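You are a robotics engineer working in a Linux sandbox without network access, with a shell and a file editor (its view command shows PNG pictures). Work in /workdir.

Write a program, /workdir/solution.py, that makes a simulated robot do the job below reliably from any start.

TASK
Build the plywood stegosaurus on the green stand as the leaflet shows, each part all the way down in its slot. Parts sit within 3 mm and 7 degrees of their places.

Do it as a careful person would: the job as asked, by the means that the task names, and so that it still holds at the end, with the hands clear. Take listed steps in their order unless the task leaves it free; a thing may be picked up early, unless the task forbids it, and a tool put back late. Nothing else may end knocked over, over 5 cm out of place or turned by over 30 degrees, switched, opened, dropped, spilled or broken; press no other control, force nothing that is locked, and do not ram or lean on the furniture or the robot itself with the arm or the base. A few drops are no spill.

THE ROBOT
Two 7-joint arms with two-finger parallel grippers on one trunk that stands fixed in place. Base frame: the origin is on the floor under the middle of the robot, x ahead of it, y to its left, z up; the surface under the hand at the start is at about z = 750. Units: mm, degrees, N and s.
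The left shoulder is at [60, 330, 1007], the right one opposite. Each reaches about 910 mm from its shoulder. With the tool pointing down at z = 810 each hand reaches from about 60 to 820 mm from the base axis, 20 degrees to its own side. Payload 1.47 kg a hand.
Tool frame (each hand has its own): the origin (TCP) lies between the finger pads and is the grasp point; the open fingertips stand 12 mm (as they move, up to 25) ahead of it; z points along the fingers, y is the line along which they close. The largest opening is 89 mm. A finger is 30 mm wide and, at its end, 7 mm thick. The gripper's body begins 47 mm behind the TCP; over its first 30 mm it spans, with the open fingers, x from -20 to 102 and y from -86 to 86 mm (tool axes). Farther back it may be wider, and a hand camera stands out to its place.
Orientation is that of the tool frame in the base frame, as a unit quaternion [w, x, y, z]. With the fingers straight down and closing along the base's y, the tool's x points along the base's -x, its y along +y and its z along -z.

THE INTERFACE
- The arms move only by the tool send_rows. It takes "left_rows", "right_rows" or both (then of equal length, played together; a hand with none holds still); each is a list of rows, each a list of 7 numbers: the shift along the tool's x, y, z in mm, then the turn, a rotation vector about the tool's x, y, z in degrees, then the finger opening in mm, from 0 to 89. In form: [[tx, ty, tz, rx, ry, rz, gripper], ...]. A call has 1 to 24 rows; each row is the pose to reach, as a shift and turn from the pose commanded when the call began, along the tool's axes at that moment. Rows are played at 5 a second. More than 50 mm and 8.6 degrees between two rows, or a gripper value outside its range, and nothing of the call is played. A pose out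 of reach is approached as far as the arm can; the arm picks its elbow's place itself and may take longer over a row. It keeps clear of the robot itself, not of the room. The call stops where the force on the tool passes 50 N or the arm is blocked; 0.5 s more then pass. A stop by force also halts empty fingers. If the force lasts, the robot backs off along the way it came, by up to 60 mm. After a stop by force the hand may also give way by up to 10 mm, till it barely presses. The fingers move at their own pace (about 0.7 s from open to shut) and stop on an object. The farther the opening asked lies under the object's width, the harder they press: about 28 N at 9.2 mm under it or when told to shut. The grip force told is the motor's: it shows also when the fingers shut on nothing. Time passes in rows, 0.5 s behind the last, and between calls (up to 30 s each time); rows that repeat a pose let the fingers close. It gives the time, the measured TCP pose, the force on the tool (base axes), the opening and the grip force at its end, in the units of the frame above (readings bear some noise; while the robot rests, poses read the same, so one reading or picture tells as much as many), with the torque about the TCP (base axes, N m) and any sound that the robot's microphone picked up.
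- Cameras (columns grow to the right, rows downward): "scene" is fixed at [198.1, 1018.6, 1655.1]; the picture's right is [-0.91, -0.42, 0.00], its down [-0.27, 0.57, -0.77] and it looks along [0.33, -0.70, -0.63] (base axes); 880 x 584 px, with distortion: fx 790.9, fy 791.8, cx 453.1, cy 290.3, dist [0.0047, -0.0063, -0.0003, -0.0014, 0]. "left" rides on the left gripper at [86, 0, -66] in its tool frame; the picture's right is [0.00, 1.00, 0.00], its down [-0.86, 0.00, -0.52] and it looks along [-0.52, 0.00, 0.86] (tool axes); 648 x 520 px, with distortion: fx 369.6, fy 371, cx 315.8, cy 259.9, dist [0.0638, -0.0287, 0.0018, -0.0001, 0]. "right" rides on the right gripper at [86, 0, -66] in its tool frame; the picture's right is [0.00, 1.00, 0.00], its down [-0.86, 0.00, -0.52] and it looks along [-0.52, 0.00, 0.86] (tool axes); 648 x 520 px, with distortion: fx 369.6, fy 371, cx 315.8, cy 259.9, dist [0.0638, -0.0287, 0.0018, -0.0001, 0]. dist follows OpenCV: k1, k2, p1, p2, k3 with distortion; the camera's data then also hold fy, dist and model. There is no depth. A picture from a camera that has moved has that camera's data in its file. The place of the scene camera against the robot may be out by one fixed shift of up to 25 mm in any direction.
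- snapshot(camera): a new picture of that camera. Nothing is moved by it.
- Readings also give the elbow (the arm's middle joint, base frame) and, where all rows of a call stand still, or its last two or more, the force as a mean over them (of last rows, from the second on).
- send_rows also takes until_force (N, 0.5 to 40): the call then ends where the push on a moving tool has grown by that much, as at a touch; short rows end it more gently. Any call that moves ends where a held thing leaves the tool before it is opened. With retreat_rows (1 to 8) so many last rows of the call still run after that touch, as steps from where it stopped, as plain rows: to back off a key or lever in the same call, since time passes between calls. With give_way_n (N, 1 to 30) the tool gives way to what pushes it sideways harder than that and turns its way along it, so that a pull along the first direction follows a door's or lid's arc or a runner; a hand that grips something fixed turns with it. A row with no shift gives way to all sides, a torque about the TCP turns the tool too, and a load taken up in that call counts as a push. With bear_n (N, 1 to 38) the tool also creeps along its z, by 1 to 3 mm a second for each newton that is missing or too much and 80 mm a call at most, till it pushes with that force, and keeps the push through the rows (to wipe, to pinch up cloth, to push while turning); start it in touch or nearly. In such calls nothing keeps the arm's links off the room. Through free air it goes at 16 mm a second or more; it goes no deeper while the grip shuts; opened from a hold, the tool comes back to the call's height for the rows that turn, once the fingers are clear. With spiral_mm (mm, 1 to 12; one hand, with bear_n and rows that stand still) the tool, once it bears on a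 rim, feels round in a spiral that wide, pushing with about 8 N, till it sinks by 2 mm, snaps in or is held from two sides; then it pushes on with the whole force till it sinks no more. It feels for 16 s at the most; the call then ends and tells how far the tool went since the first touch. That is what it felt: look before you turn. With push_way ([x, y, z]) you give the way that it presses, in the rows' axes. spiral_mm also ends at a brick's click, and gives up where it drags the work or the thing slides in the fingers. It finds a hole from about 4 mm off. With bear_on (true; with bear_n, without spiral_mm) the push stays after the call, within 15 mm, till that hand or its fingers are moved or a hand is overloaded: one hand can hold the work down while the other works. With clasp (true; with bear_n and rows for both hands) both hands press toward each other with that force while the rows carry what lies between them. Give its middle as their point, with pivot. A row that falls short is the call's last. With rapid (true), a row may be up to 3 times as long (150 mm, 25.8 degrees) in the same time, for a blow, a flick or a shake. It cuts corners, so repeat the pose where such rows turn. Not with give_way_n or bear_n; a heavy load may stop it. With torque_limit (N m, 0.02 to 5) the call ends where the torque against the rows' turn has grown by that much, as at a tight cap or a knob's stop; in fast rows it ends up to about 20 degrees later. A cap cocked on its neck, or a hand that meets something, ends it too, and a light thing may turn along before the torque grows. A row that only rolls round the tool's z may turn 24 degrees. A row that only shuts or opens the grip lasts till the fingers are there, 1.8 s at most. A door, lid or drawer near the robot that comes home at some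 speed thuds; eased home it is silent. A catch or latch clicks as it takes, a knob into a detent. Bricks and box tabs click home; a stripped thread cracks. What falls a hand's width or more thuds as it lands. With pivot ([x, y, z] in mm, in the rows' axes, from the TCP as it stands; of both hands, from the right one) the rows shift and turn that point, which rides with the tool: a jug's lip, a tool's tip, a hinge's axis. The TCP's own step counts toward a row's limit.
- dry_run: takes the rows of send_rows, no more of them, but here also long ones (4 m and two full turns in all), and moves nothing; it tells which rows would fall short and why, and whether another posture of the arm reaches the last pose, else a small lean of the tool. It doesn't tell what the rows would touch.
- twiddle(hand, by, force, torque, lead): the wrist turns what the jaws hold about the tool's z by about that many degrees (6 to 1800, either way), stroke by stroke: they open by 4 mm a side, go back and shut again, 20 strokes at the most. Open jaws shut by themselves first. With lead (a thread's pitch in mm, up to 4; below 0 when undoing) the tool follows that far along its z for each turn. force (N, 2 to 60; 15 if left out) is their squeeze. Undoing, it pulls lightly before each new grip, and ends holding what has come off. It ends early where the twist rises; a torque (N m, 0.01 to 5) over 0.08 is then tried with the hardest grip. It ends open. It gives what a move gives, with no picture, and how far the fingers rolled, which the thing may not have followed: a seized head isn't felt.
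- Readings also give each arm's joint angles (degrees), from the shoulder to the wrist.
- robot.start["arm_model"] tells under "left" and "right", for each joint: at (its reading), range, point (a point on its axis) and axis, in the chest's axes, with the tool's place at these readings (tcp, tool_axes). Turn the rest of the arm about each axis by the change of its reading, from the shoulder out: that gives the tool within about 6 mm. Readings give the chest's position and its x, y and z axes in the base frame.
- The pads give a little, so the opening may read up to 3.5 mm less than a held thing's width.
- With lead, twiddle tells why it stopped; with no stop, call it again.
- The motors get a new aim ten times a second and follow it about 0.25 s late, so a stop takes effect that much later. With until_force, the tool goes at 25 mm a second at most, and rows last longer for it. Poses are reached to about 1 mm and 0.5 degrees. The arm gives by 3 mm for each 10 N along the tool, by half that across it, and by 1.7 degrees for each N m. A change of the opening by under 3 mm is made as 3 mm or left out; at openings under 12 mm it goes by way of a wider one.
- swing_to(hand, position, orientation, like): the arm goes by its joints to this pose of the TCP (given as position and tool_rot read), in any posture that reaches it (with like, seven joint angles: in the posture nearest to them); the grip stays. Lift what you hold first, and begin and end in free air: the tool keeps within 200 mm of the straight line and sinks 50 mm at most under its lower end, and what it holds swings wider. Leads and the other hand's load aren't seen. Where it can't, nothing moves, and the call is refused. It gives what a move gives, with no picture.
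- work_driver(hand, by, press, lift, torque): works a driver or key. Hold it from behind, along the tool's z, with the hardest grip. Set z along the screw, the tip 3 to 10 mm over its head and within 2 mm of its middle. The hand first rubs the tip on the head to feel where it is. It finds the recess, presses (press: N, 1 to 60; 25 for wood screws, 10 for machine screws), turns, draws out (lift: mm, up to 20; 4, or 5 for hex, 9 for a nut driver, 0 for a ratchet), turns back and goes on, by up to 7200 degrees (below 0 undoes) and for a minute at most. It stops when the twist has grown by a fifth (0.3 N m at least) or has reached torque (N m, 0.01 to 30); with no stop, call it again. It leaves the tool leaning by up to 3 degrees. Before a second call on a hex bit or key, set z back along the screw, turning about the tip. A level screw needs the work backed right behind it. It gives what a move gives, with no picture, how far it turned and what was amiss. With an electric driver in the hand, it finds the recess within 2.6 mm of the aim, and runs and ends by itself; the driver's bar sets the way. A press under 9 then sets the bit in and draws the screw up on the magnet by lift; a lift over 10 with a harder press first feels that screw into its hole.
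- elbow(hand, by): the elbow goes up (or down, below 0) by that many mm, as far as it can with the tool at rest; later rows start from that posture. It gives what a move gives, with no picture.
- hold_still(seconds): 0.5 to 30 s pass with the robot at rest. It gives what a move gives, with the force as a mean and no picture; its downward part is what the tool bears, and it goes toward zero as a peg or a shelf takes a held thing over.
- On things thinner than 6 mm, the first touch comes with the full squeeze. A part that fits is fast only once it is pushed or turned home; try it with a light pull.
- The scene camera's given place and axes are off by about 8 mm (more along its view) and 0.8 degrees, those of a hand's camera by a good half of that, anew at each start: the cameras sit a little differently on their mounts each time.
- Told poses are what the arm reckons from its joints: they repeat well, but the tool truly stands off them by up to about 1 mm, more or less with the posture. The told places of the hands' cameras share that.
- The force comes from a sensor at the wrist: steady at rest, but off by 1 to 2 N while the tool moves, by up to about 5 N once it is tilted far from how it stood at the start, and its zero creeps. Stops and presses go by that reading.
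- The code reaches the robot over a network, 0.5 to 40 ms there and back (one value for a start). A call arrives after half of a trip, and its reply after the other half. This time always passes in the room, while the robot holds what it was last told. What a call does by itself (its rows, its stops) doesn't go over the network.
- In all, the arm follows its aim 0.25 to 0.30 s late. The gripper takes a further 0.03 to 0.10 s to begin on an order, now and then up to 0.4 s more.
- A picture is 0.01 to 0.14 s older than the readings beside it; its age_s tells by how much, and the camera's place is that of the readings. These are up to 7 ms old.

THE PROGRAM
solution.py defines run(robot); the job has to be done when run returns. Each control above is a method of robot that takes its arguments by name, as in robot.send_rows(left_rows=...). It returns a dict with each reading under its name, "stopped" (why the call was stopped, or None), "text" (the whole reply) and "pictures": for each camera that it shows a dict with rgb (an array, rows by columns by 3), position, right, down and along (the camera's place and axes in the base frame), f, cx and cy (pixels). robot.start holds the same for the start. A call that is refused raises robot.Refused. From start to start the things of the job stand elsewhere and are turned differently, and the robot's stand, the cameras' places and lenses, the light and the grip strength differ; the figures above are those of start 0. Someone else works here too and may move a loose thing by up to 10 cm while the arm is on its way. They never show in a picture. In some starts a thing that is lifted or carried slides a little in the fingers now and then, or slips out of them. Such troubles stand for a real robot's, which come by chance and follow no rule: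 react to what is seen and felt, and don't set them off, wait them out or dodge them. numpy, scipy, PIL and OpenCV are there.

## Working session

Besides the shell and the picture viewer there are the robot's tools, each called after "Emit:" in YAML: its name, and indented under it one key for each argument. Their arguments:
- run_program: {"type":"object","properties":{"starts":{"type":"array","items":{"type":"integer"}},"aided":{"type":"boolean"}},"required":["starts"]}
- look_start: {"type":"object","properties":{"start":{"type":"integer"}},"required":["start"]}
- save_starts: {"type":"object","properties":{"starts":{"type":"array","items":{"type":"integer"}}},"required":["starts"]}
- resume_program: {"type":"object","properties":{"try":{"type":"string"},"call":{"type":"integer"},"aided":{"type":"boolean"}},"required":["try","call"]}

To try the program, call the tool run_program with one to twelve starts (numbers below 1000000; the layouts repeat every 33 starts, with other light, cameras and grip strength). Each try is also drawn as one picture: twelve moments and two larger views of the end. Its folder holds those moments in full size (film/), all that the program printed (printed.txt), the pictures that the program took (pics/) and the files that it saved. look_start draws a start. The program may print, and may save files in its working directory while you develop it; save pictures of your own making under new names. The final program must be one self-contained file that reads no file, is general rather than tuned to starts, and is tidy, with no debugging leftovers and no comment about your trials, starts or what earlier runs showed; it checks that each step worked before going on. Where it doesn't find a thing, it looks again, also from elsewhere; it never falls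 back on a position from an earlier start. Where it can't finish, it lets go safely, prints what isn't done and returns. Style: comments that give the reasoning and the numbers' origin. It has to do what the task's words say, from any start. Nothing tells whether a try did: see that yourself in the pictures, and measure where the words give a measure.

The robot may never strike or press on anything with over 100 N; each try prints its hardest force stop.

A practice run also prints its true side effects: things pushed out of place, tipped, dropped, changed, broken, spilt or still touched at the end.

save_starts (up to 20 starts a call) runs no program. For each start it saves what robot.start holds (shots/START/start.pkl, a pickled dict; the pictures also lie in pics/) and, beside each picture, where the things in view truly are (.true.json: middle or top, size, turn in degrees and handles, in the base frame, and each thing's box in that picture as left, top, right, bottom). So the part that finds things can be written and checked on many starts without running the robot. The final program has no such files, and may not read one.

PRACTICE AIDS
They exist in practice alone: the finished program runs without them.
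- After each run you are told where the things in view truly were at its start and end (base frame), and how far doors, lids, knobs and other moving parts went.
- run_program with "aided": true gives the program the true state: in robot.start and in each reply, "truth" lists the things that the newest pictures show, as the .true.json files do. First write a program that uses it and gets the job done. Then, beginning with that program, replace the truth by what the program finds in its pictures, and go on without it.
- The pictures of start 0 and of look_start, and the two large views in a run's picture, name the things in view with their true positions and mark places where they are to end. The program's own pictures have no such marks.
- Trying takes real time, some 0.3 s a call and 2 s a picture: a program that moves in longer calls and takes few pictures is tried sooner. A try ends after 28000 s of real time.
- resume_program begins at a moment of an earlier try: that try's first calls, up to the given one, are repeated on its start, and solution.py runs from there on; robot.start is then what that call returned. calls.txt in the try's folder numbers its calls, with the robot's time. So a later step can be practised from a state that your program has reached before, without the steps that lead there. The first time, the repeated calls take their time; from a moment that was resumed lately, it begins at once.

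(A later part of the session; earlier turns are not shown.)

```bash
cd /workdir && cat src/45_travel.py src/50_finding.py src/55_bench.py
```

```text
# ----------------------------------------------------------------------------------------------
# Getting about: the robot keeps clear neither of the room nor of its other hand, so ways are checked
# ----------------------------------------------------------------------------------------------

LINK_RADIUS = 58.0
ROOM = 14.0  # kept from everything on the way
ROOM_BETWEEN_HANDS = 25.0
CROSSING = TABLE + 195  # the finished model is 170 high


def box_distance(boxes, points):
    """The least distance of any point to any box; below 0 where one is inside."""
    if not len(points):
        return np.inf
    out = np.maximum(boxes[:, None, 0::2] - points, points - boxes[:, None, 1::2])
    return (np.linalg.norm(np.maximum(out, 0), axis=-1) + np.minimum(out.max(-1), 0)).min()


def box_corners(boxes):
    return boxes[:, list(itertools.product((0, 1), (2, 3), (4, 5)))].reshape(-1, 3)


@functools.cache
def hand_dots(gap):
    return np.vstack([box(*sides, "hand").dots() for sides in hand_boxes(gap)])


def link_points(chain, joints):
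    """Points along the middle of the arm, from the shoulder to the back of the hand."""
    tool, points, _ = chain.forward(joints)
    bends = [points[0], points[3], points[4], carry(tool, (0, 0, -235)), carry(tool, (0, 0, -190))]
    return np.vstack([np.linspace(a, b, n) for a, b, n in zip(bends, bends[1:], (8, 10, 3, 2))])


class Space:
    """What one arm, with what it holds, has to keep clear of at this moment."""

    def __init__(self, arm, things):
        self.arm, self.boxes = arm, hand_boxes(arm.gap)
        self.dots = np.vstack([np.zeros((0, 3))] + [carry(body.pose, body.dots)
                                                    for body in things if body is not arm.held])
        if arm.held:
            inside = carry(arm.held.local, arm.held.corners)
            self.boxes = np.vstack([self.boxes, np.c_[inside.min(0), inside.max(0)].ravel()])
        self.corners = box_corners(self.boxes)

    def opened(self, gap):
        """The same space for an empty hand that is open this far."""
        space = copy.copy(self)
        space.boxes = hand_boxes(gap)
        space.corners = box_corners(space.boxes)
        return space

    def around(self, point):
        """Forget what a hand at this point can't touch, which makes checks faster."""
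        self.dots = self.dots[np.linalg.norm(self.dots - point, axis=1) < 230]
        return self

    def other(self):
        """Points on the other hand and along its arm, as it stands and where it has reserved room."""
        other = self.arm.other
        stations, dots = other.reserved or [(other.pose, other.joints)], hand_dots(round(other.gap))[::9]
        if other.held:
            dots = np.vstack([dots, carry(other.held.local, other.held.dots[::3])])
        return (np.vstack([carry(pose, dots) for pose, _ in stations]),
                np.vstack([link_points(other.chain, joints) for _, joints in stations]))

    def apart(self):
        """The room to keep from the other arm; one that already stands closer may still leave."""
        return min(ROOM_BETWEEN_HANDS, self.to_arms(self.arm.pose, self.arm.joints) - 2)

    def hand_distance(self, pose, points, most=50.0):
        points = carry(inverse(pose), points)
        near = ((points > self.corners.min(0) - most) & (points < self.corners.max(0) + most)).all(1)
        return min(box_distance(self.boxes, points[near]), most)

    def to_things(self, pose, most=30.0):
        """The room between the hand and the table or anything on it, if it is less than most."""
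        return min(self.hand_distance(pose, self.dots, most), carry(pose, self.corners)[:, 2].min() - TABLE)

    def to_arms(self, pose, joints):
        """The room between the two arms, and between this one's links and what is on the table."""
        (dots, other_links), links = self.other, link_points(self.arm.chain, joints)
        lowest = links[:, 2].min() - LINK_RADIUS
        crowd = np.vstack([self.dots[self.dots[:, 2] > lowest - 50], dots])
        return min(lowest - TABLE, cdist(links, crowd).min() - LINK_RADIUS,
                   cdist(links, other_links).min() - 2 * LINK_RADIUS, self.hand_distance(pose, dots),
                   self.hand_distance(pose, other_links, 50 + LINK_RADIUS) - LINK_RADIUS)

    def fits(self, pose, joints, room=ROOM):
        return joints is not None and self.to_things(pose) > room and self.to_arms(pose, joints) > self.apart

    def follow(self, start, joints, goal, room=ROOM):
        """The joint angles at the end of a straight move, or None if it can't be made."""
        for pose in between(start, goal, 20, 8):
            joints = None if joints is None else self.arm.chain.solve(pose, joints)
            if not self.fits(pose, joints, room):
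                return None
        return joints

    def sweep(self, first, last):
        """Whether a swing by the joints is clear; it is given more room than a straight move."""
        count = int(np.abs(last - first).max() / 3) + 2
        return all(self.fits(self.arm.chain.forward(joints)[0], joints, ROOM + 10)
                   for joints in np.linspace(first, last, count))


def raised(arm, pose, height, least_pull=0.0):
    """The pose that much higher, drawn toward the shoulder as far as needed to be in reach."""
    inward = unit((arm.chain.shoulder - pose[:3, 3]) * (1, 1, 0))
    for pull in least_pull + np.linspace(0, height, 6):
        high = shift(*(inward * pull + (0, 0, height))) @ pose
        if arm.chain.solve(high) is not None:
            break
    return high


def ways_up(space, pose, joints, room):
    """Poses a straight move away that are above all things, even shifted ones, with their joints."""
    needed = max(CROSSING - carry(pose, space.corners)[:, 2].min(), 0)
    for extra, pull in ((0, 0), (50, 0), (40, 90), (120, 0), (120, 160), (200, 80)):
        high = raised(space.arm, pose, needed + extra, pull)
        there = space.follow(pose, joints, high, room)
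        if there is not None:
            yield high, there


def pairs(firsts, seconds):
    """All pairs from two slow generators, those of their early items first."""
    known = [], []
    for first, second in itertools.zip_longest(firsts, seconds):
        if first:
            known[0].append(first)
            yield from ((first, other) for other in known[1])
        if second:
            known[1].append(second)
            yield from ((other, second) for other in known[0])


def plan_way(arm, goal, things):
    """A clear way to the goal, as a function that goes there, or None.

    All but short ways lead up, across and down. An empty hand crosses by a swing, which also sets
    the elbow right again; a part is carried straight where the joints allow it.
    """
    space, (apart, askew) = Space(arm, things), distance(arm.pose, goal)
    if apart < 1.5 and askew < 0.5:
        return lambda: True
    leaving, coming = (min(ROOM, space.to_things(pose) - 1.5) for pose in (arm.pose, goal))
    if apart < 130 and askew < 25:
        if space.follow(arm.pose, arm.joints, goal, min(leaving, coming)) is not None:
            return lambda: arm.move(goal)
    for (up, first), (down, last) in pairs(ways_up(space, arm.pose, arm.joints, leaving),
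                                           ways_up(space, goal, arm.chain.solve(goal), coming)):
        if arm.held and space.follow(down, space.follow(up, first, down), goal, coming) is not None:
            return lambda: arm.move(up, down, goal)
        if space.sweep(first, last):
            return lambda: arm.move(up) and arm.swing(down, last) and arm.move(goal)
    return None


def resting_pose(arm):
    """Out of the other arm's way: high, in front of the shoulder."""
    return shift(arm.chain.shoulder[0] + 290, 1.15 * arm.chain.shoulder[1], TABLE + 290) @ turn(z=180) @ DOWN


def travel(arm, goals, things):
    """Take the hand to the first goal that there is a way to; whether it got there.

    goals is a function, as the choice changes once an arm has gone to rest to make room.
    An arm that has reserved room is at work and stays.
    """
    for resting in (None, arm.other, arm, arm.other):
        if resting:
            way = None if resting.reserved else plan_way(resting, resting_pose(resting), things)
            if not (way and way()):
                continue
        for goal in itertools.islice(goals(), 5):
            way = plan_way(arm, goal, things)
            if way:
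                return way()
    return False


# ----------------------------------------------------------------------------------------------
# Finding the stand and the racks: footprints on a colour map of the table, then an edge fit
# ----------------------------------------------------------------------------------------------

CELL = 3.0  # mm a cell of the map
MAP_X, MAP_Y = np.arange(220, 960, CELL), np.arange(-600, 760, CELL)  # all that the arms can reach
VIEW_LEEWAY = (0.7, 0.7, 0.7, 0.1, 0.1, 0.1)  # the tool stands off its told pose by up to 1 mm
MOUNT_LEEWAY = (5, 5, 8, 0.6, 0.6, 0.6)


def on_table(mm, degrees):
    """The leeway of something that stands on the table."""
    return mm, mm, 0, 0, 0, degrees


def table_grey(tones):
    """The bare table is the palest hue of which there is much, whatever cast the camera has."""
    pale = tones[np.abs(tones[:, 1:]).max(1) < 0.5]
    return np.median(pale, 0) if len(pale) else np.zeros(3)


def table_tones(view, points):
    """The colours at these points (rows, columns, 3) against the table's grey, and which are seen."""
    camera = view.enter()
    pixels = view.project(points)
    seen = view.shows(pixels) & ((points - camera[:3, 3]) @ camera[:3, 2] > 50)
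    seen[seen] = cast(camera[:3, 3], unit(points[seen] - camera[:3, 3]), view.hands)[1] < 0
    tones = sample(view.tones, np.clip(pixels, -9, 999))
    return tones - table_grey(tones[seen]), seen


def colour_maps(views):
    """How green, how dark brown and how bare each cell of the table looks, over all views."""
    points = np.dstack([*np.meshgrid(MAP_X, MAP_Y), np.full((len(MAP_Y), len(MAP_X)), TABLE + 10)])
    sums, count = np.zeros((3, *points.shape[:2]), np.float32), np.zeros(points.shape[:2], np.float32)
    for view in views:
        tones, seen = table_tones(view, points)
        green = tones[..., 2] > 0.6
        wooden = (tones[..., 1] > 0.5) & ~green
        rack = wooden & (tones[..., 2] < 0.05)  # plywood and the floor are yellower
        sums += np.array([green, rack, ~green & ~wooden & (tones[..., 0] > -0.9)]) * seen
        count += seen
    return dict(zip(("green", "rack", "table"), sums / np.maximum(count, 1)))


def footprint_matches(body, maps, things, count=4):
    """The poses at which the body's base is filled with its colour and has bare table all round."""
    base = body.slabs[0]
    colour = maps[list(PAINTS)[base.face]].copy()
    for other in things:
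        if other.parent is None and other is not body:
            cells = (carry(other.pose, other.corners)[:, :2] - (MAP_X[0], MAP_Y[0])) / CELL
            cv2.fillPoly(colour, [cv2.convexHull(np.rint(cells).astype(np.int32))], 0)
    half = int(np.abs(base.outline).max() * 1.42 / CELL) + 6
    best, turned = np.full(colour.shape, -9.0), np.zeros(colour.shape)
    for angle in range(0, 180, 5):
        outline = base.outline @ turn(z=angle)[:2, :2].T / CELL + half
        inside = cv2.fillPoly(np.zeros((2 * half + 1,) * 2, np.float32), [np.rint(outline).astype(int)], 1)
        rim = cv2.dilate(inside, np.ones((9, 9))) - inside
        score = (cv2.filter2D(colour - 0.5 * maps["table"], -1, inside / inside.sum())
                 + cv2.filter2D(0.5 * maps["table"] - colour, -1, rim / rim.sum()))
        turned[score > best], best = angle, np.maximum(best, score)
    poses = []
    for _ in range(count):
        row, column = np.unravel_index(best.argmax(), best.shape)
        poses.append(shift(MAP_X[column], MAP_Y[row], TABLE) @ turn(z=turned[row, column]))
        cv2.circle(best, (int(column), int(row)), 15, -9.0, -1)
    return poses


def locate(body, load, views, maps, things):
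    """Place the stand or a rack, with the parts on it as its load. True if it was found."""
    before, results = body.local, []
    # The cameras' mounts may not be fitted yet, so each view may be off by itself.
    free = {body: on_table(10, 5), **{view.tool: (3, 3, 3, 0.3, 0.3, 0.3) for view in views}}
    # What stands on a rack smears its footprint, so the fit also starts a little to either side.
    for pose, aside, angle in itertools.product(footprint_matches(body, maps, things), (0, 14, -14), (0, 180)):
        body.local = pose @ shift(y=aside) @ turn(z=angle)
        fit = Fit(views, [body] + load, things, free, (14, 9, 5, 3), spacing=6)
        found, total = fit.count(tolerance=1.8)
        results.append((found / (total + 60), body.local))  # a corner alone proves nothing
        fit.undo()
        if angle and max(share for share, _ in results) > 0.68:
            break
    share, pose = max(results, key=lambda result: result[0])
    body.local = pose if share > 0.6 else before
    return share > 0.6


def locate_leaflet(holder, views, things):
    """The leaflet, behind the holder, to keep clear of; taken as wider if its sides don't show."""
    board, results = Body("leaflet", leaflet_slabs()), []
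    for aside, behind, angle in itertools.product(range(-120, 121, 40), (50, 85), (-8, 8)):
        board.local = holder.pose @ shift(aside, behind) @ turn(z=angle)
        fit = Fit(views, [board], things, {board: on_table(30, 10)}, (25, 15, 8, 4), spacing=12)
        results.append((fit.matched(tolerance=2.5), board.local))
    share, pose = max(results, key=lambda result: result[0])
    return Body("leaflet", leaflet_slabs(0 if share > 0.65 else 60), local=pose)


# ----------------------------------------------------------------------------------------------
# The bench: what is known to be where, and looking at it
# ----------------------------------------------------------------------------------------------

# Views of the whole table from 430 mm away: hand, spot looked at, bearing and elevation.
SURVEYS = [[("left", 620, 380, 180, 88), ("right", 620, -230, 180, 88),
            ("left", 640, 120, 170, 70), ("right", 680, -30, 195, 62)],
           [("left", 480, 420, 180, 75), ("right", 480, -300, 180, 75),
            ("left", 450, 120, 150, 80), ("right", 450, -20, 210, 80),
            ("left", 700, 480, 200, 65), ("right", 700, -330, 160, 65)]]
WELL_MATCHED = 0.5  # things in their place match by 0.6 to 0.95, a wrong pose by under 0.4


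class Bench:
    """Both arms and everything on the table."""

    def __init__(self, robot):
        self.arms = {side: Arm(robot, side) for side in ("left", "right")}
        self.arms["left"].other, self.arms["right"].other = self.arms["right"], self.arms["left"]
        self.stand = Body("stand", stand_slabs())
        self.racks = {name: Body(name, slabs) for name, (slabs, _) in RACKS.items()}
        self.parts = [Body(kind, part_slabs(kind), self.racks[name], shift(*place))
                      for name, (_, layout) in RACKS.items() for kind, *place in layout]
        self.parts.append(Body("skull", part_slabs("skull")))  # it isn't always in its groove
        self.found = []  # the stand, the racks and loose parts, once their place is known
        self.leaflet = None

    def family(self, root):
        """A thing with all that it carries."""
        return [root] + [part for part in self.parts if root in part.lineage()[1:]]

    @property
    def things(self):
        return ([body for root in self.found for body in self.family(root)]
                + [arm.held for arm in self.arms.values() if arm.held])

    @property
    def obstacles(self):
        return self.things + ([self.leaflet] if self.leaflet else [])

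    def holder(self, part):
        return next((arm for arm in self.arms.values() if arm.held is part), None)

    def nearest_arms(self, point):
        return sorted(self.arms.values(), key=lambda arm: np.linalg.norm(arm.chain.shoulder - point))

    def lose(self, part):
        """The part is no longer known to be anywhere; its pose tells where to begin to look."""
        part.put(part.pose)
        self.found = [root for root in self.found if root is not part]

    def go(self, arm, goal):
        if not travel(arm, lambda: [goal], self.obstacles):
            raise Failed(f"the {arm.side} hand didn't get through")

    def view_from(self, arm, poses):
        """A picture from the first of these poses that can be got to, or None. Shut fingers hide much."""
        if not travel(arm, poses, self.obstacles):
            return None
        arm.set_fingers(arm.opening if arm.held else WIDE_OPEN)
        return arm.look()

    def views_from_above(self, spots):
        views = []
        for side, x, y, bearing, elevation in spots:
            arm = self.arms[side]
            views.append(self.view_from(arm, lambda: [arm.aimed((x, y, TABLE), 430, bearing, elevation)]))
        return [view for view in views if view]

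    def survey(self, wanted):
        """Find the stand or racks from high up; what is missed is looked for from elsewhere."""
        views = []
        for spots in SURVEYS:
            views += self.views_from_above(spots)
            maps = colour_maps(views)
            for root in list(wanted):
                if locate(root, self.family(root)[1:], views, maps, self.things):
                    wanted.remove(root)
                    self.found += [root] * (root not in self.found)
            if not wanted:
                return views
        raise Failed(f"the {wanted[0].name} can't be found")

    def viewpoints(self, arm, points, choices):
        """Clear tool poses for these choices (see Arm.aimed); first those that show most points."""
        space, target, poor = Space(arm, self.obstacles), points.mean(0), []
        space = space if arm.held else space.opened(WIDE_OPEN)
        screens = [body for body in self.things if body is not arm.held]
        screens.append(arm.other.shape(Body("tool", local=arm.other.pose)))
        for choice in choices:
            pose = arm.aimed(target, *choice)
            joints = arm.chain.solve(pose)
            if (joints is not None and space.to_things(pose) > ROOM + 12
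                    and space.to_arms(pose, joints) > ROOM_BETWEEN_HANDS + 12):
                eye = (pose @ arm.mount.local)[:3, 3]
                far = cast(eye, unit(points - eye), screens)[0]
                shown = np.mean(far > np.linalg.norm(points - eye, axis=1) - 8)
                if shown > 0.7:
                    yield pose
                else:
                    poor.append((shown, pose))
        yield from (pose for _, pose in sorted(poor, key=lambda view: -view[0]))

    def look_at(self, arm, points, choices):
        return self.view_from(arm, lambda: self.viewpoints(arm, points, choices))

    def check(self, root, view, slack=6):
        """Follow a thing that may have shifted a little. If it isn't there, it is sought: False."""
        fit = Fit([view] if view else [], self.family(root), self.things,
                  {root: on_table(slack, slack / 3)}, (2 * slack, slack, 4, 2), spacing=5)
        if fit.matched(tolerance=1.8) > WELL_MATCHED:
            return True
        fit.undo()
        self.survey([root])
        return False

    def update(self, views):
        """Bring the stand and the racks up to date, which shift by a little as they are worked on."""
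        free = {root: on_table(2, 0.7) for root in self.found if root not in self.parts}
        free.update({view.tool: VIEW_LEEWAY for view in views})
        Fit(views, self.things, [], free, (8, 4, 2), spacing=6)

    def calibrate(self, views):
        """Fit the cameras' mounts, which sit off their told places, along with the things seen."""
        free = {root: on_table(10, 3) for root in self.found}
        free.update({view.tool: VIEW_LEEWAY for view in views})
        free.update({arm.mount: MOUNT_LEEWAY for arm in self.arms.values()})
        return Fit(views, self.things, [], free, (12, 7, 4, 2), spacing=6)

    def calibration_views(self):
        """The bare stand from all round: only turning the hand shows where its camera sits."""
        views, spots = [], carry(self.stand.pose, [(x, 0, 20) for x in (-LEGS_AT, 0, LEGS_AT)])
        for side, sign in (("left", 1), ("right", -1)):
            for away, bearing, elevation, roll in ((230, 0, 60, 180), (250, 90, 35, 180), (230, 150, 50, 180),
                                                   (250, -80, 65, 180), (330, 120, 85, 0)):
                choices = [(away, sign * (bearing + off), elevation + up, roll)
                           for up in (0, 10) for off in (0, 20, -20, 40, -40)]
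                views.append(self.look_at(self.arms[side], spots, choices))
            self.go(self.arms[side], resting_pose(self.arms[side]))
        return [view for view in views if view]
```

```bash
cd /workdir && cat src/58_search.py src/60_stand.py
```

```text
# ----------------------------------------------------------------------------------------------
# Searching for a loose part, which may lie any way: poses are tried against the colours of its faces
# and rim where nothing known explains them, and the best are handed to the edge fit
# ----------------------------------------------------------------------------------------------

LOOSE = (4, 4, 4, 6, 6, 6)


def misfit(tones, paint, darkest, lightest):
    """0 to 1: how badly this paint, shaded within these bounds, explains tones (against the table's).

    Shade deepens a hue by up to a third but hardly changes its angle. The angle of the plywood's
    faces is only 12 degrees off that of their rims and of the racks.
    """
    brightness, *hue = LOG_PAINTS[paint] @ TONES
    strength, light = np.hypot(*hue), tones[..., 0] - brightness
    off = (tones[..., 1] + 1j * tones[..., 2]) * np.exp(-1j * np.arctan2(hue[1], hue[0])) - strength
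    errors = ((light - np.clip(light, darkest, lightest)) / 0.15,
              (off.real - np.clip(off.real, 0, np.clip(-0.5 * light, 0, 0.35))) / (0.1 + 0.1 * strength),
              off.imag / (0.04 + 0.03 * strength))
    return np.minimum(sum(error ** 2 for error in errors) / 9, 1)


class Evidence:
    """How much better (-1 to 1) a slab's face and its rim explain a view's colours than known things do."""

    def __init__(self, view, slab, scene):
        self.view, self.camera = view, view.enter()
        tones, valid = view.tones[::2, ::2], view.valid[::2, ::2]
        pixels = 2 * np.indices(valid.shape)[::-1].reshape(2, -1).T
        far, owner, known, normal = cast(self.camera[:3, 3], view.rays(pixels), scene + view.hands)
        self.far, owner, known, level = (a.reshape(valid.shape) for a in (far, owner, known, normal[:, 2] > 0.7))
        tones = tones - table_grey(tones[owner < 0])
        unexplained = np.ones(valid.shape)
        for paint, flat in itertools.product(np.unique(known), (True, False)):
            there = ndimage.binary_dilation((known == paint) & (level == flat), np.ones((3, 3)))
            motley = paint in (PAINT["label"], PAINT["paper"], PAINT["hand"])
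            errors = 0 if motley else misfit(tones[there], paint, *((-0.9, 0.35) if flat else (-1.5, 0.1)))
            unexplained[there] = np.minimum(unexplained[there], errors)
        scores = np.array([unexplained - misfit(tones, paint, -1.2, 0.25) for paint in (slab.face, slab.side)])
        # The floor is wooden too, but what shows of it runs out of the picture.
        patches = ndimage.label((scores.max(0) > 0.3) & (owner < 0) | ~valid)[0]
        self.scores = scores * ~np.isin(patches, np.unique(patches[~valid]))

    def at(self, points):
        """Both scores where these points would show; 0 if they would be hidden."""
        seen = carry(inverse(self.camera), points)
        column, row = np.moveaxis(np.clip(self.view.pixels(seen) + 1, 0, self.view.size - 1).astype(int) // 2, -1, 0)
        return self.scores[:, row, column] * (np.linalg.norm(seen, axis=-1) < self.far[row, column] + 5)


def hot_spots(evidence, centre, reach, step):
    """Up to three clouds of points that more than one view takes for the part, the largest first."""
    grid = np.moveaxis(np.mgrid[centre[0] - reach:centre[0] + reach:step, centre[1] - reach:centre[1] + reach:step,
                                TABLE + 3:TABLE + 170:step], 0, -1)
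    votes = sum(each.at(grid).max(0) for each in evidence)
    weight = np.where(votes > 1.1, votes, 0)
    clouds, count = ndimage.label(ndimage.binary_dilation(weight > 0, np.ones((3, 3, 3))))
    sizes = ndimage.sum(weight ** 2, clouds, range(1, count + 1))
    return [grid[(clouds == number + 1) & (weight > 0)] for number in np.argsort(-sizes)[:3]]


def likely_poses(part, evidence, cloud):
    """Poses in which the part covers the most evidence, by repeated trial and selection."""
    slab, random = part.slabs[0], np.random.default_rng(0)
    area, length = len(slab.grid(1)), np.linalg.norm(slab.runs, axis=1).sum()
    face = slab.lifted(slab.grid(np.sqrt(area / 60)), [0])
    rim = slab.rim(0.5)[::int(length / 12)]
    outward = slab.lifted(slab.outward[cdist(rim, slab.outline + slab.runs / 2).argmin(1)], [0])
    middle, size = face.mean(0), np.ptp(face, axis=0).max()
    spots = np.vstack([face, slab.lifted(rim, [0])]) - middle

    def merit(turns, places):
        axes, total = turns.as_matrix(), 0
        points = spots @ axes.transpose(0, 2, 1) + places[:, None]
        for each in evidence:
            eye = np.einsum("hi,hij->hj", unit(each.camera[:3, 3] - places), axes)
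            near_side = points[:, :len(face)] + (slab.high * np.sign(eye[:, 1:2]) * axes[:, :, 1])[:, None]
            total = (total + np.abs(eye[:, 1]) * each.at(near_side)[0].mean(1) + length * thickness(part) / area
                     * (np.maximum(eye @ outward.T, 0) * each.at(points[:, len(face):])[1]).mean(1))
        return total - 0.1 * np.maximum(TABLE - points[..., 2].min(1), 0)

    # A third of the first tries lie about flat, a third stand about upright, a third are anyhow.
    angles = random.uniform(-180, 180, (6000, 3))
    angles[:2000, 1] = random.choice((-90, 90), 2000) + random.normal(0, 10, 2000)
    angles[2000:4000, :2] = random.normal(0, 10, (2000, 2))
    turns = Rotation.from_euler("yxz", angles, degrees=True)
    places = (cloud[random.integers(len(cloud), size=len(angles))] + cloud.mean(0)) / 2
    best = np.argsort(-merit(turns, places))[:120]
    turns, places = turns[best], places[best]
    for spread in np.geomspace(7, 1, 14):
        parents = np.repeat(np.arange(len(places)), 16)
        noise = random.normal(0, spread, (len(parents), 6)) * (np.arange(len(parents)) % 16 > 0)[:, None]
        turns = turns[parents] * Rotation.from_rotvec(noise[:, :3] * (2, 120 / size, 120 / size), degrees=True)
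        places = places[parents] + 0.6 * noise[:, 3:]
        merits = merit(turns, places).reshape(-1, 16)
        best = (16 * np.arange(len(merits)) + merits.argmax(1))[np.argsort(-merits.max(1))]
        turns, places = turns[best], places[best]
    poses = []
    for axes, place in zip(turns.as_matrix(), places):
        pose = from_axes(place, axes.T) @ shift(*-middle)
        if all(np.hypot(*distance(ways_round(part, pose, other)[0], pose)) > 12 for other in poses):
            poses.append(pose)
    return poses[:8]


def seek(bench, part, views, spot):
    """Find the part near a spot in these views. True if it is found, and then it counts as loose."""
    before = part.pose
    bench.lose(part)
    evidence = [Evidence(view, part.slabs[0], bench.obstacles) for view in views]
    best = (0, before)
    for cloud in hot_spots(evidence, spot, 230, 5):
        for pose in likely_poses(part, evidence, cloud):
            part.local = pose
            fit = Fit(views, [part], bench.things, {part: LOOSE}, (9, 5, 3, 2), spacing=3)
            best = max(best, (fit.matched(), part.local), key=lambda result: result[0])
        if best[0] > WELL_MATCHED:
            break
    part.local = best[1] if best[0] > 0.45 else before
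    bench.found += [part] * int(best[0] > 0.45)
    return best[0] > 0.45


def views_round(bench, spot):
    """Pictures of a spot from above and, low enough to show upright faces, from four sides."""
    views, points = [], spot + np.array([(0, 0, 0), (30, 0, 0), (-30, 0, 0), (0, 30, 0), (0, -30, 0)])
    for bearing, elevation in ((180, 80), (135, 42), (45, 48), (-45, 48), (-135, 42)):
        choices = [(away, bearing + off, min(elevation + up, 90), roll) for roll in (180, 0) for up in (0, 12, 24)
                   for away in (290, 360) for off in (0, 25, -25)]
        looks = (bench.look_at(arm, points, choices) for arm in bench.nearest_arms(spot))
        views += itertools.islice(filter(None, looks), 1)
    bench.update(views)
    return views


def search(bench, part):
    """Look for a loose part round where it was last known to be, then all over the table."""
    bench.lose(part)

    def spots():
        yield np.r_[part.middle[:2], TABLE + 25]
        views = [view for spots in SURVEYS for view in bench.views_from_above(spots)]
        bench.update(views)
        evidence = [Evidence(view, part.slabs[0], bench.obstacles) for view in views]
        yield from (cloud.mean(0) for cloud in hot_spots(evidence, (MAP_X.mean(), MAP_Y.mean()), 680, 8))

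    for spot in spots():
        views = views_round(bench, spot)
        if seek(bench, part, views, spot):
            break
    else:
        raise Failed(f"the {part.name} can't be found")

    # What fell may have knocked a neighbour over.
    neighbours = [other for other in bench.parts if other.parent in bench.racks.values()
                  and np.linalg.norm(other.middle - part.middle) < 150]
    if neighbours:
        fit = Fit(views, neighbours, bench.things, {other: IN_RACK for other in neighbours})
        for other in [other for other in neighbours if fit.count(other)[1] > 40 and fit.matched(other) < 0.35]:
            seek(bench, other, views, spot)


def recheck(bench, part, view):
    """Follow a loose part by the little that the hand's own view may differ from the earlier ones."""
    fit = Fit([view], [part], bench.things, {part: (1, 1, 1, 1, 1, 1)}, (8, 4, 2), spacing=3)
    # A rim has the racks' colour, so from above little may show of a part that stands on one.
    if fit.matched(tolerance=1.8) < 0.4:
        fit.undo()
    if fit.matched(tolerance=1.8) < 0.2 and fit.count()[1] > 40:
        raise Failed(f"the {part.name} is no longer where it was")


# ----------------------------------------------------------------------------------------------
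# Bringing the stand into reach. Each rack is in reach of one arm only, so the stand has to be where
# both can work on it: crosswise in front of the robot. At 110 mm it is too wide to grip; it is pushed.
# ----------------------------------------------------------------------------------------------

WORK_X, WORK_Y, WORK_HEADING = 440.0, 30.0, -90.0
NEAREST_X = 300.0  # the table's edge is at 280 at the most
RUN_UP = 12.0


def stand_pushes():
    """Each push as the hand's pose in the stand's frame and the stand's motion per mm.

    The open fingers touch at two points 96 mm apart, so the stand keeps square with the hand.
    That holds for straight pushes, and for turns about a point 170 mm from its middle.
    """
    hand = shift(z=4 + finger_lead(WIDE_OPEN)) @ DOWN
    for half in (0, 180):
        side, end = turn(z=half + 90), turn(z=half)
        for slant in (0, 20, -20):
            yield side @ shift(x=-70) @ hand, np.r_[(side @ turn(z=slant))[:2, 0], 0]
        yield end @ shift(x=-143) @ hand, np.r_[end[:2, 0], 0]
        for way in (1, -1):
            yield side @ shift(-70, -52 * way) @ hand, np.r_[side[:2, 0], way * np.degrees(1 / 170)]


def pushed(motion, length):
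    """Where the stand gets to, in its own frame, after that many mm."""
    angle = motion[2] * length
    chord = length * np.sinc(angle / 360)
    return turn(z=angle / 2) @ shift(*(motion[:2] * chord)) @ turn(z=angle / 2)


def stand_room(pose, dots):
    """The distance from the stand's rim (a box with corners of radius 30) to the nearest dot."""
    out = np.maximum(np.abs(carry(inverse(pose), dots)[:, :2]) - (105, 25), 0)
    return np.linalg.norm(out, axis=1).min() - 30


def work_place(dots):
    """The free place nearest to the best one, with room round it for head and tail too."""
    def demerit(offset):
        pose = shift(WORK_X + offset[0], WORK_Y + offset[1], TABLE) @ turn(z=WORK_HEADING)
        room = min(stand_room(pose @ shift(x), dots) for x in (-100, 0, 40))
        return np.hypot(*offset) + 10 * max(40 - room, 0), pose
    return min(map(demerit, itertools.product(range(-60, 61, 20), range(-60, 101, 20))),
               key=lambda result: result[0])[1]


def plan_push(bench, stand, goal, others):
    """The first push of a short series that takes the stand to the goal: the arm and its poses.

    A best-first search; a push is checked only when its turn comes, as checking is the slow part.
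    """
    dots = np.vstack([carry(body.pose, body.dots) for body in others])
    dots = dots[dots[:, 2] < TABLE + 60]
    spaces = [Space(arm, others).opened(WIDE_OPEN) for arm in bench.arms.values()]
    rim, ends = bench.stand.slabs[0].corners(), [(-135, 0, 0), (135, 0, 0)]
    pushes = list(itertools.product(stand_pushes(), (12, 25, 50, 90, 140, 200)))

    def remaining(pose):
        return (np.linalg.norm(pose[:2, 3] - goal[:2, 3])
                + 2.5 * abs(wrap(heading(pose) - heading(goal))))

    def carry_out(pose, hand, motion, length):
        way = [pose @ pushed(motion, mm) for mm in np.linspace(0, length, length // 25 + 2)]
        least = min(stand_room(pose, dots) - 2, 10)
        if any(stand_room(at, dots) < least or carry(at, rim)[:, 0].min() < NEAREST_X for at in way):
            return None
        nearer = sorted(spaces, key=lambda space: np.linalg.norm(space.arm.chain.shoulder - (pose @ hand)[:3, 3]))
        for space, half in itertools.product(nearer, (0, 180)):
            poses = [at @ turn(z=half) for at in [pose @ hand @ shift(x=RUN_UP)] + [at @ hand for at in way]]
            joints = None
            for at in [shift(z=60) @ poses[0]] + poses:
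                joints = space.arm.chain.solve(at, joints) if space.to_things(at) > 3.5 else None
                if joints is None:
                    break
            else:
                return space.arm, poses
        return None

    queue, seen, order = [(0, 0, 0, stand, None, None)], set(), itertools.count(1)
    while queue and len(seen) < 600:
        _, _, spent, pose, push, first = heapq.heappop(queue)
        after = pose @ pushed(push[0][1], push[1]) if push else pose
        cell = (*np.rint(after[:2, 3] / 15), round(heading(after) / 5))
        step = cell not in seen and (push is None or carry_out(pose, *push[0], push[1]))
        if not step:
            continue
        seen.add(cell)
        first = first or (push and step)
        if push and remaining(after) < 18:
            return first
        for (hand, motion), length in pushes:
            cost = spent + 45 + remaining(after @ pushed(motion, length))
            heapq.heappush(queue, (cost, next(order), spent + 45, after, ((hand, motion), length), first))
    return None


def sight_stand(bench, arms, slack):
    """Look where the stand is now, with the first of these arms that gets a view of it."""
    rim = carry(bench.stand.pose, [(x, y, 20) for x, y in bench.stand.slabs[0].outline])
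    choices = [(away, bearing, elevation, 180) for away, elevation in ((330, 70), (400, 80))
               for bearing in (0, 60, -60, 120, -120)]
    views = (bench.look_at(arm, rim, choices) for arm in arms)
    return bench.check(bench.stand, next(filter(None, views), None), slack)


def bring_stand(bench):
    """Push, look and plan anew, till the stand is within 22 mm and 6 degrees of the work place."""
    stand = bench.stand
    for _ in range(20):
        others = [body for body in bench.obstacles if stand not in body.lineage()]
        goal = work_place(np.vstack([carry(body.pose, body.dots) for body in others]))
        apart, askew = distance(stand.pose, goal)
        if apart < 22 and askew < 6:
            return
        push = plan_push(bench, stand.pose, goal, others)
        if push is None:
            break
        arm, poses = push
        bench.go(arm.other, resting_pose(arm.other))
        bench.go(arm, shift(z=60) @ poses[0])
        # The hand rises as it pushes: pads that bear down on the stand's side wedge it to the table.
        if arm.move(poses[0], until_force=8):
            rises = np.linspace(0, 8, len(poses) - 1)
            arm.move(*(shift(z=rise) @ pose for rise, pose in zip(rises, poses[1:])), until_force=30)
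            reached = arm.pose @ inverse(poses[1]) @ stand.pose
            stand.put(shift(*reached[:2, 3], TABLE) @ turn(z=heading(reached)))
            arm.move(arm.pose @ inverse(poses[1]) @ poses[0])
        arm.move(shift(z=60) @ arm.pose)
        sight_stand(bench, (arm, arm.other), slack=10)
    raise Failed("the stand can't be brought into reach of both hands")
```

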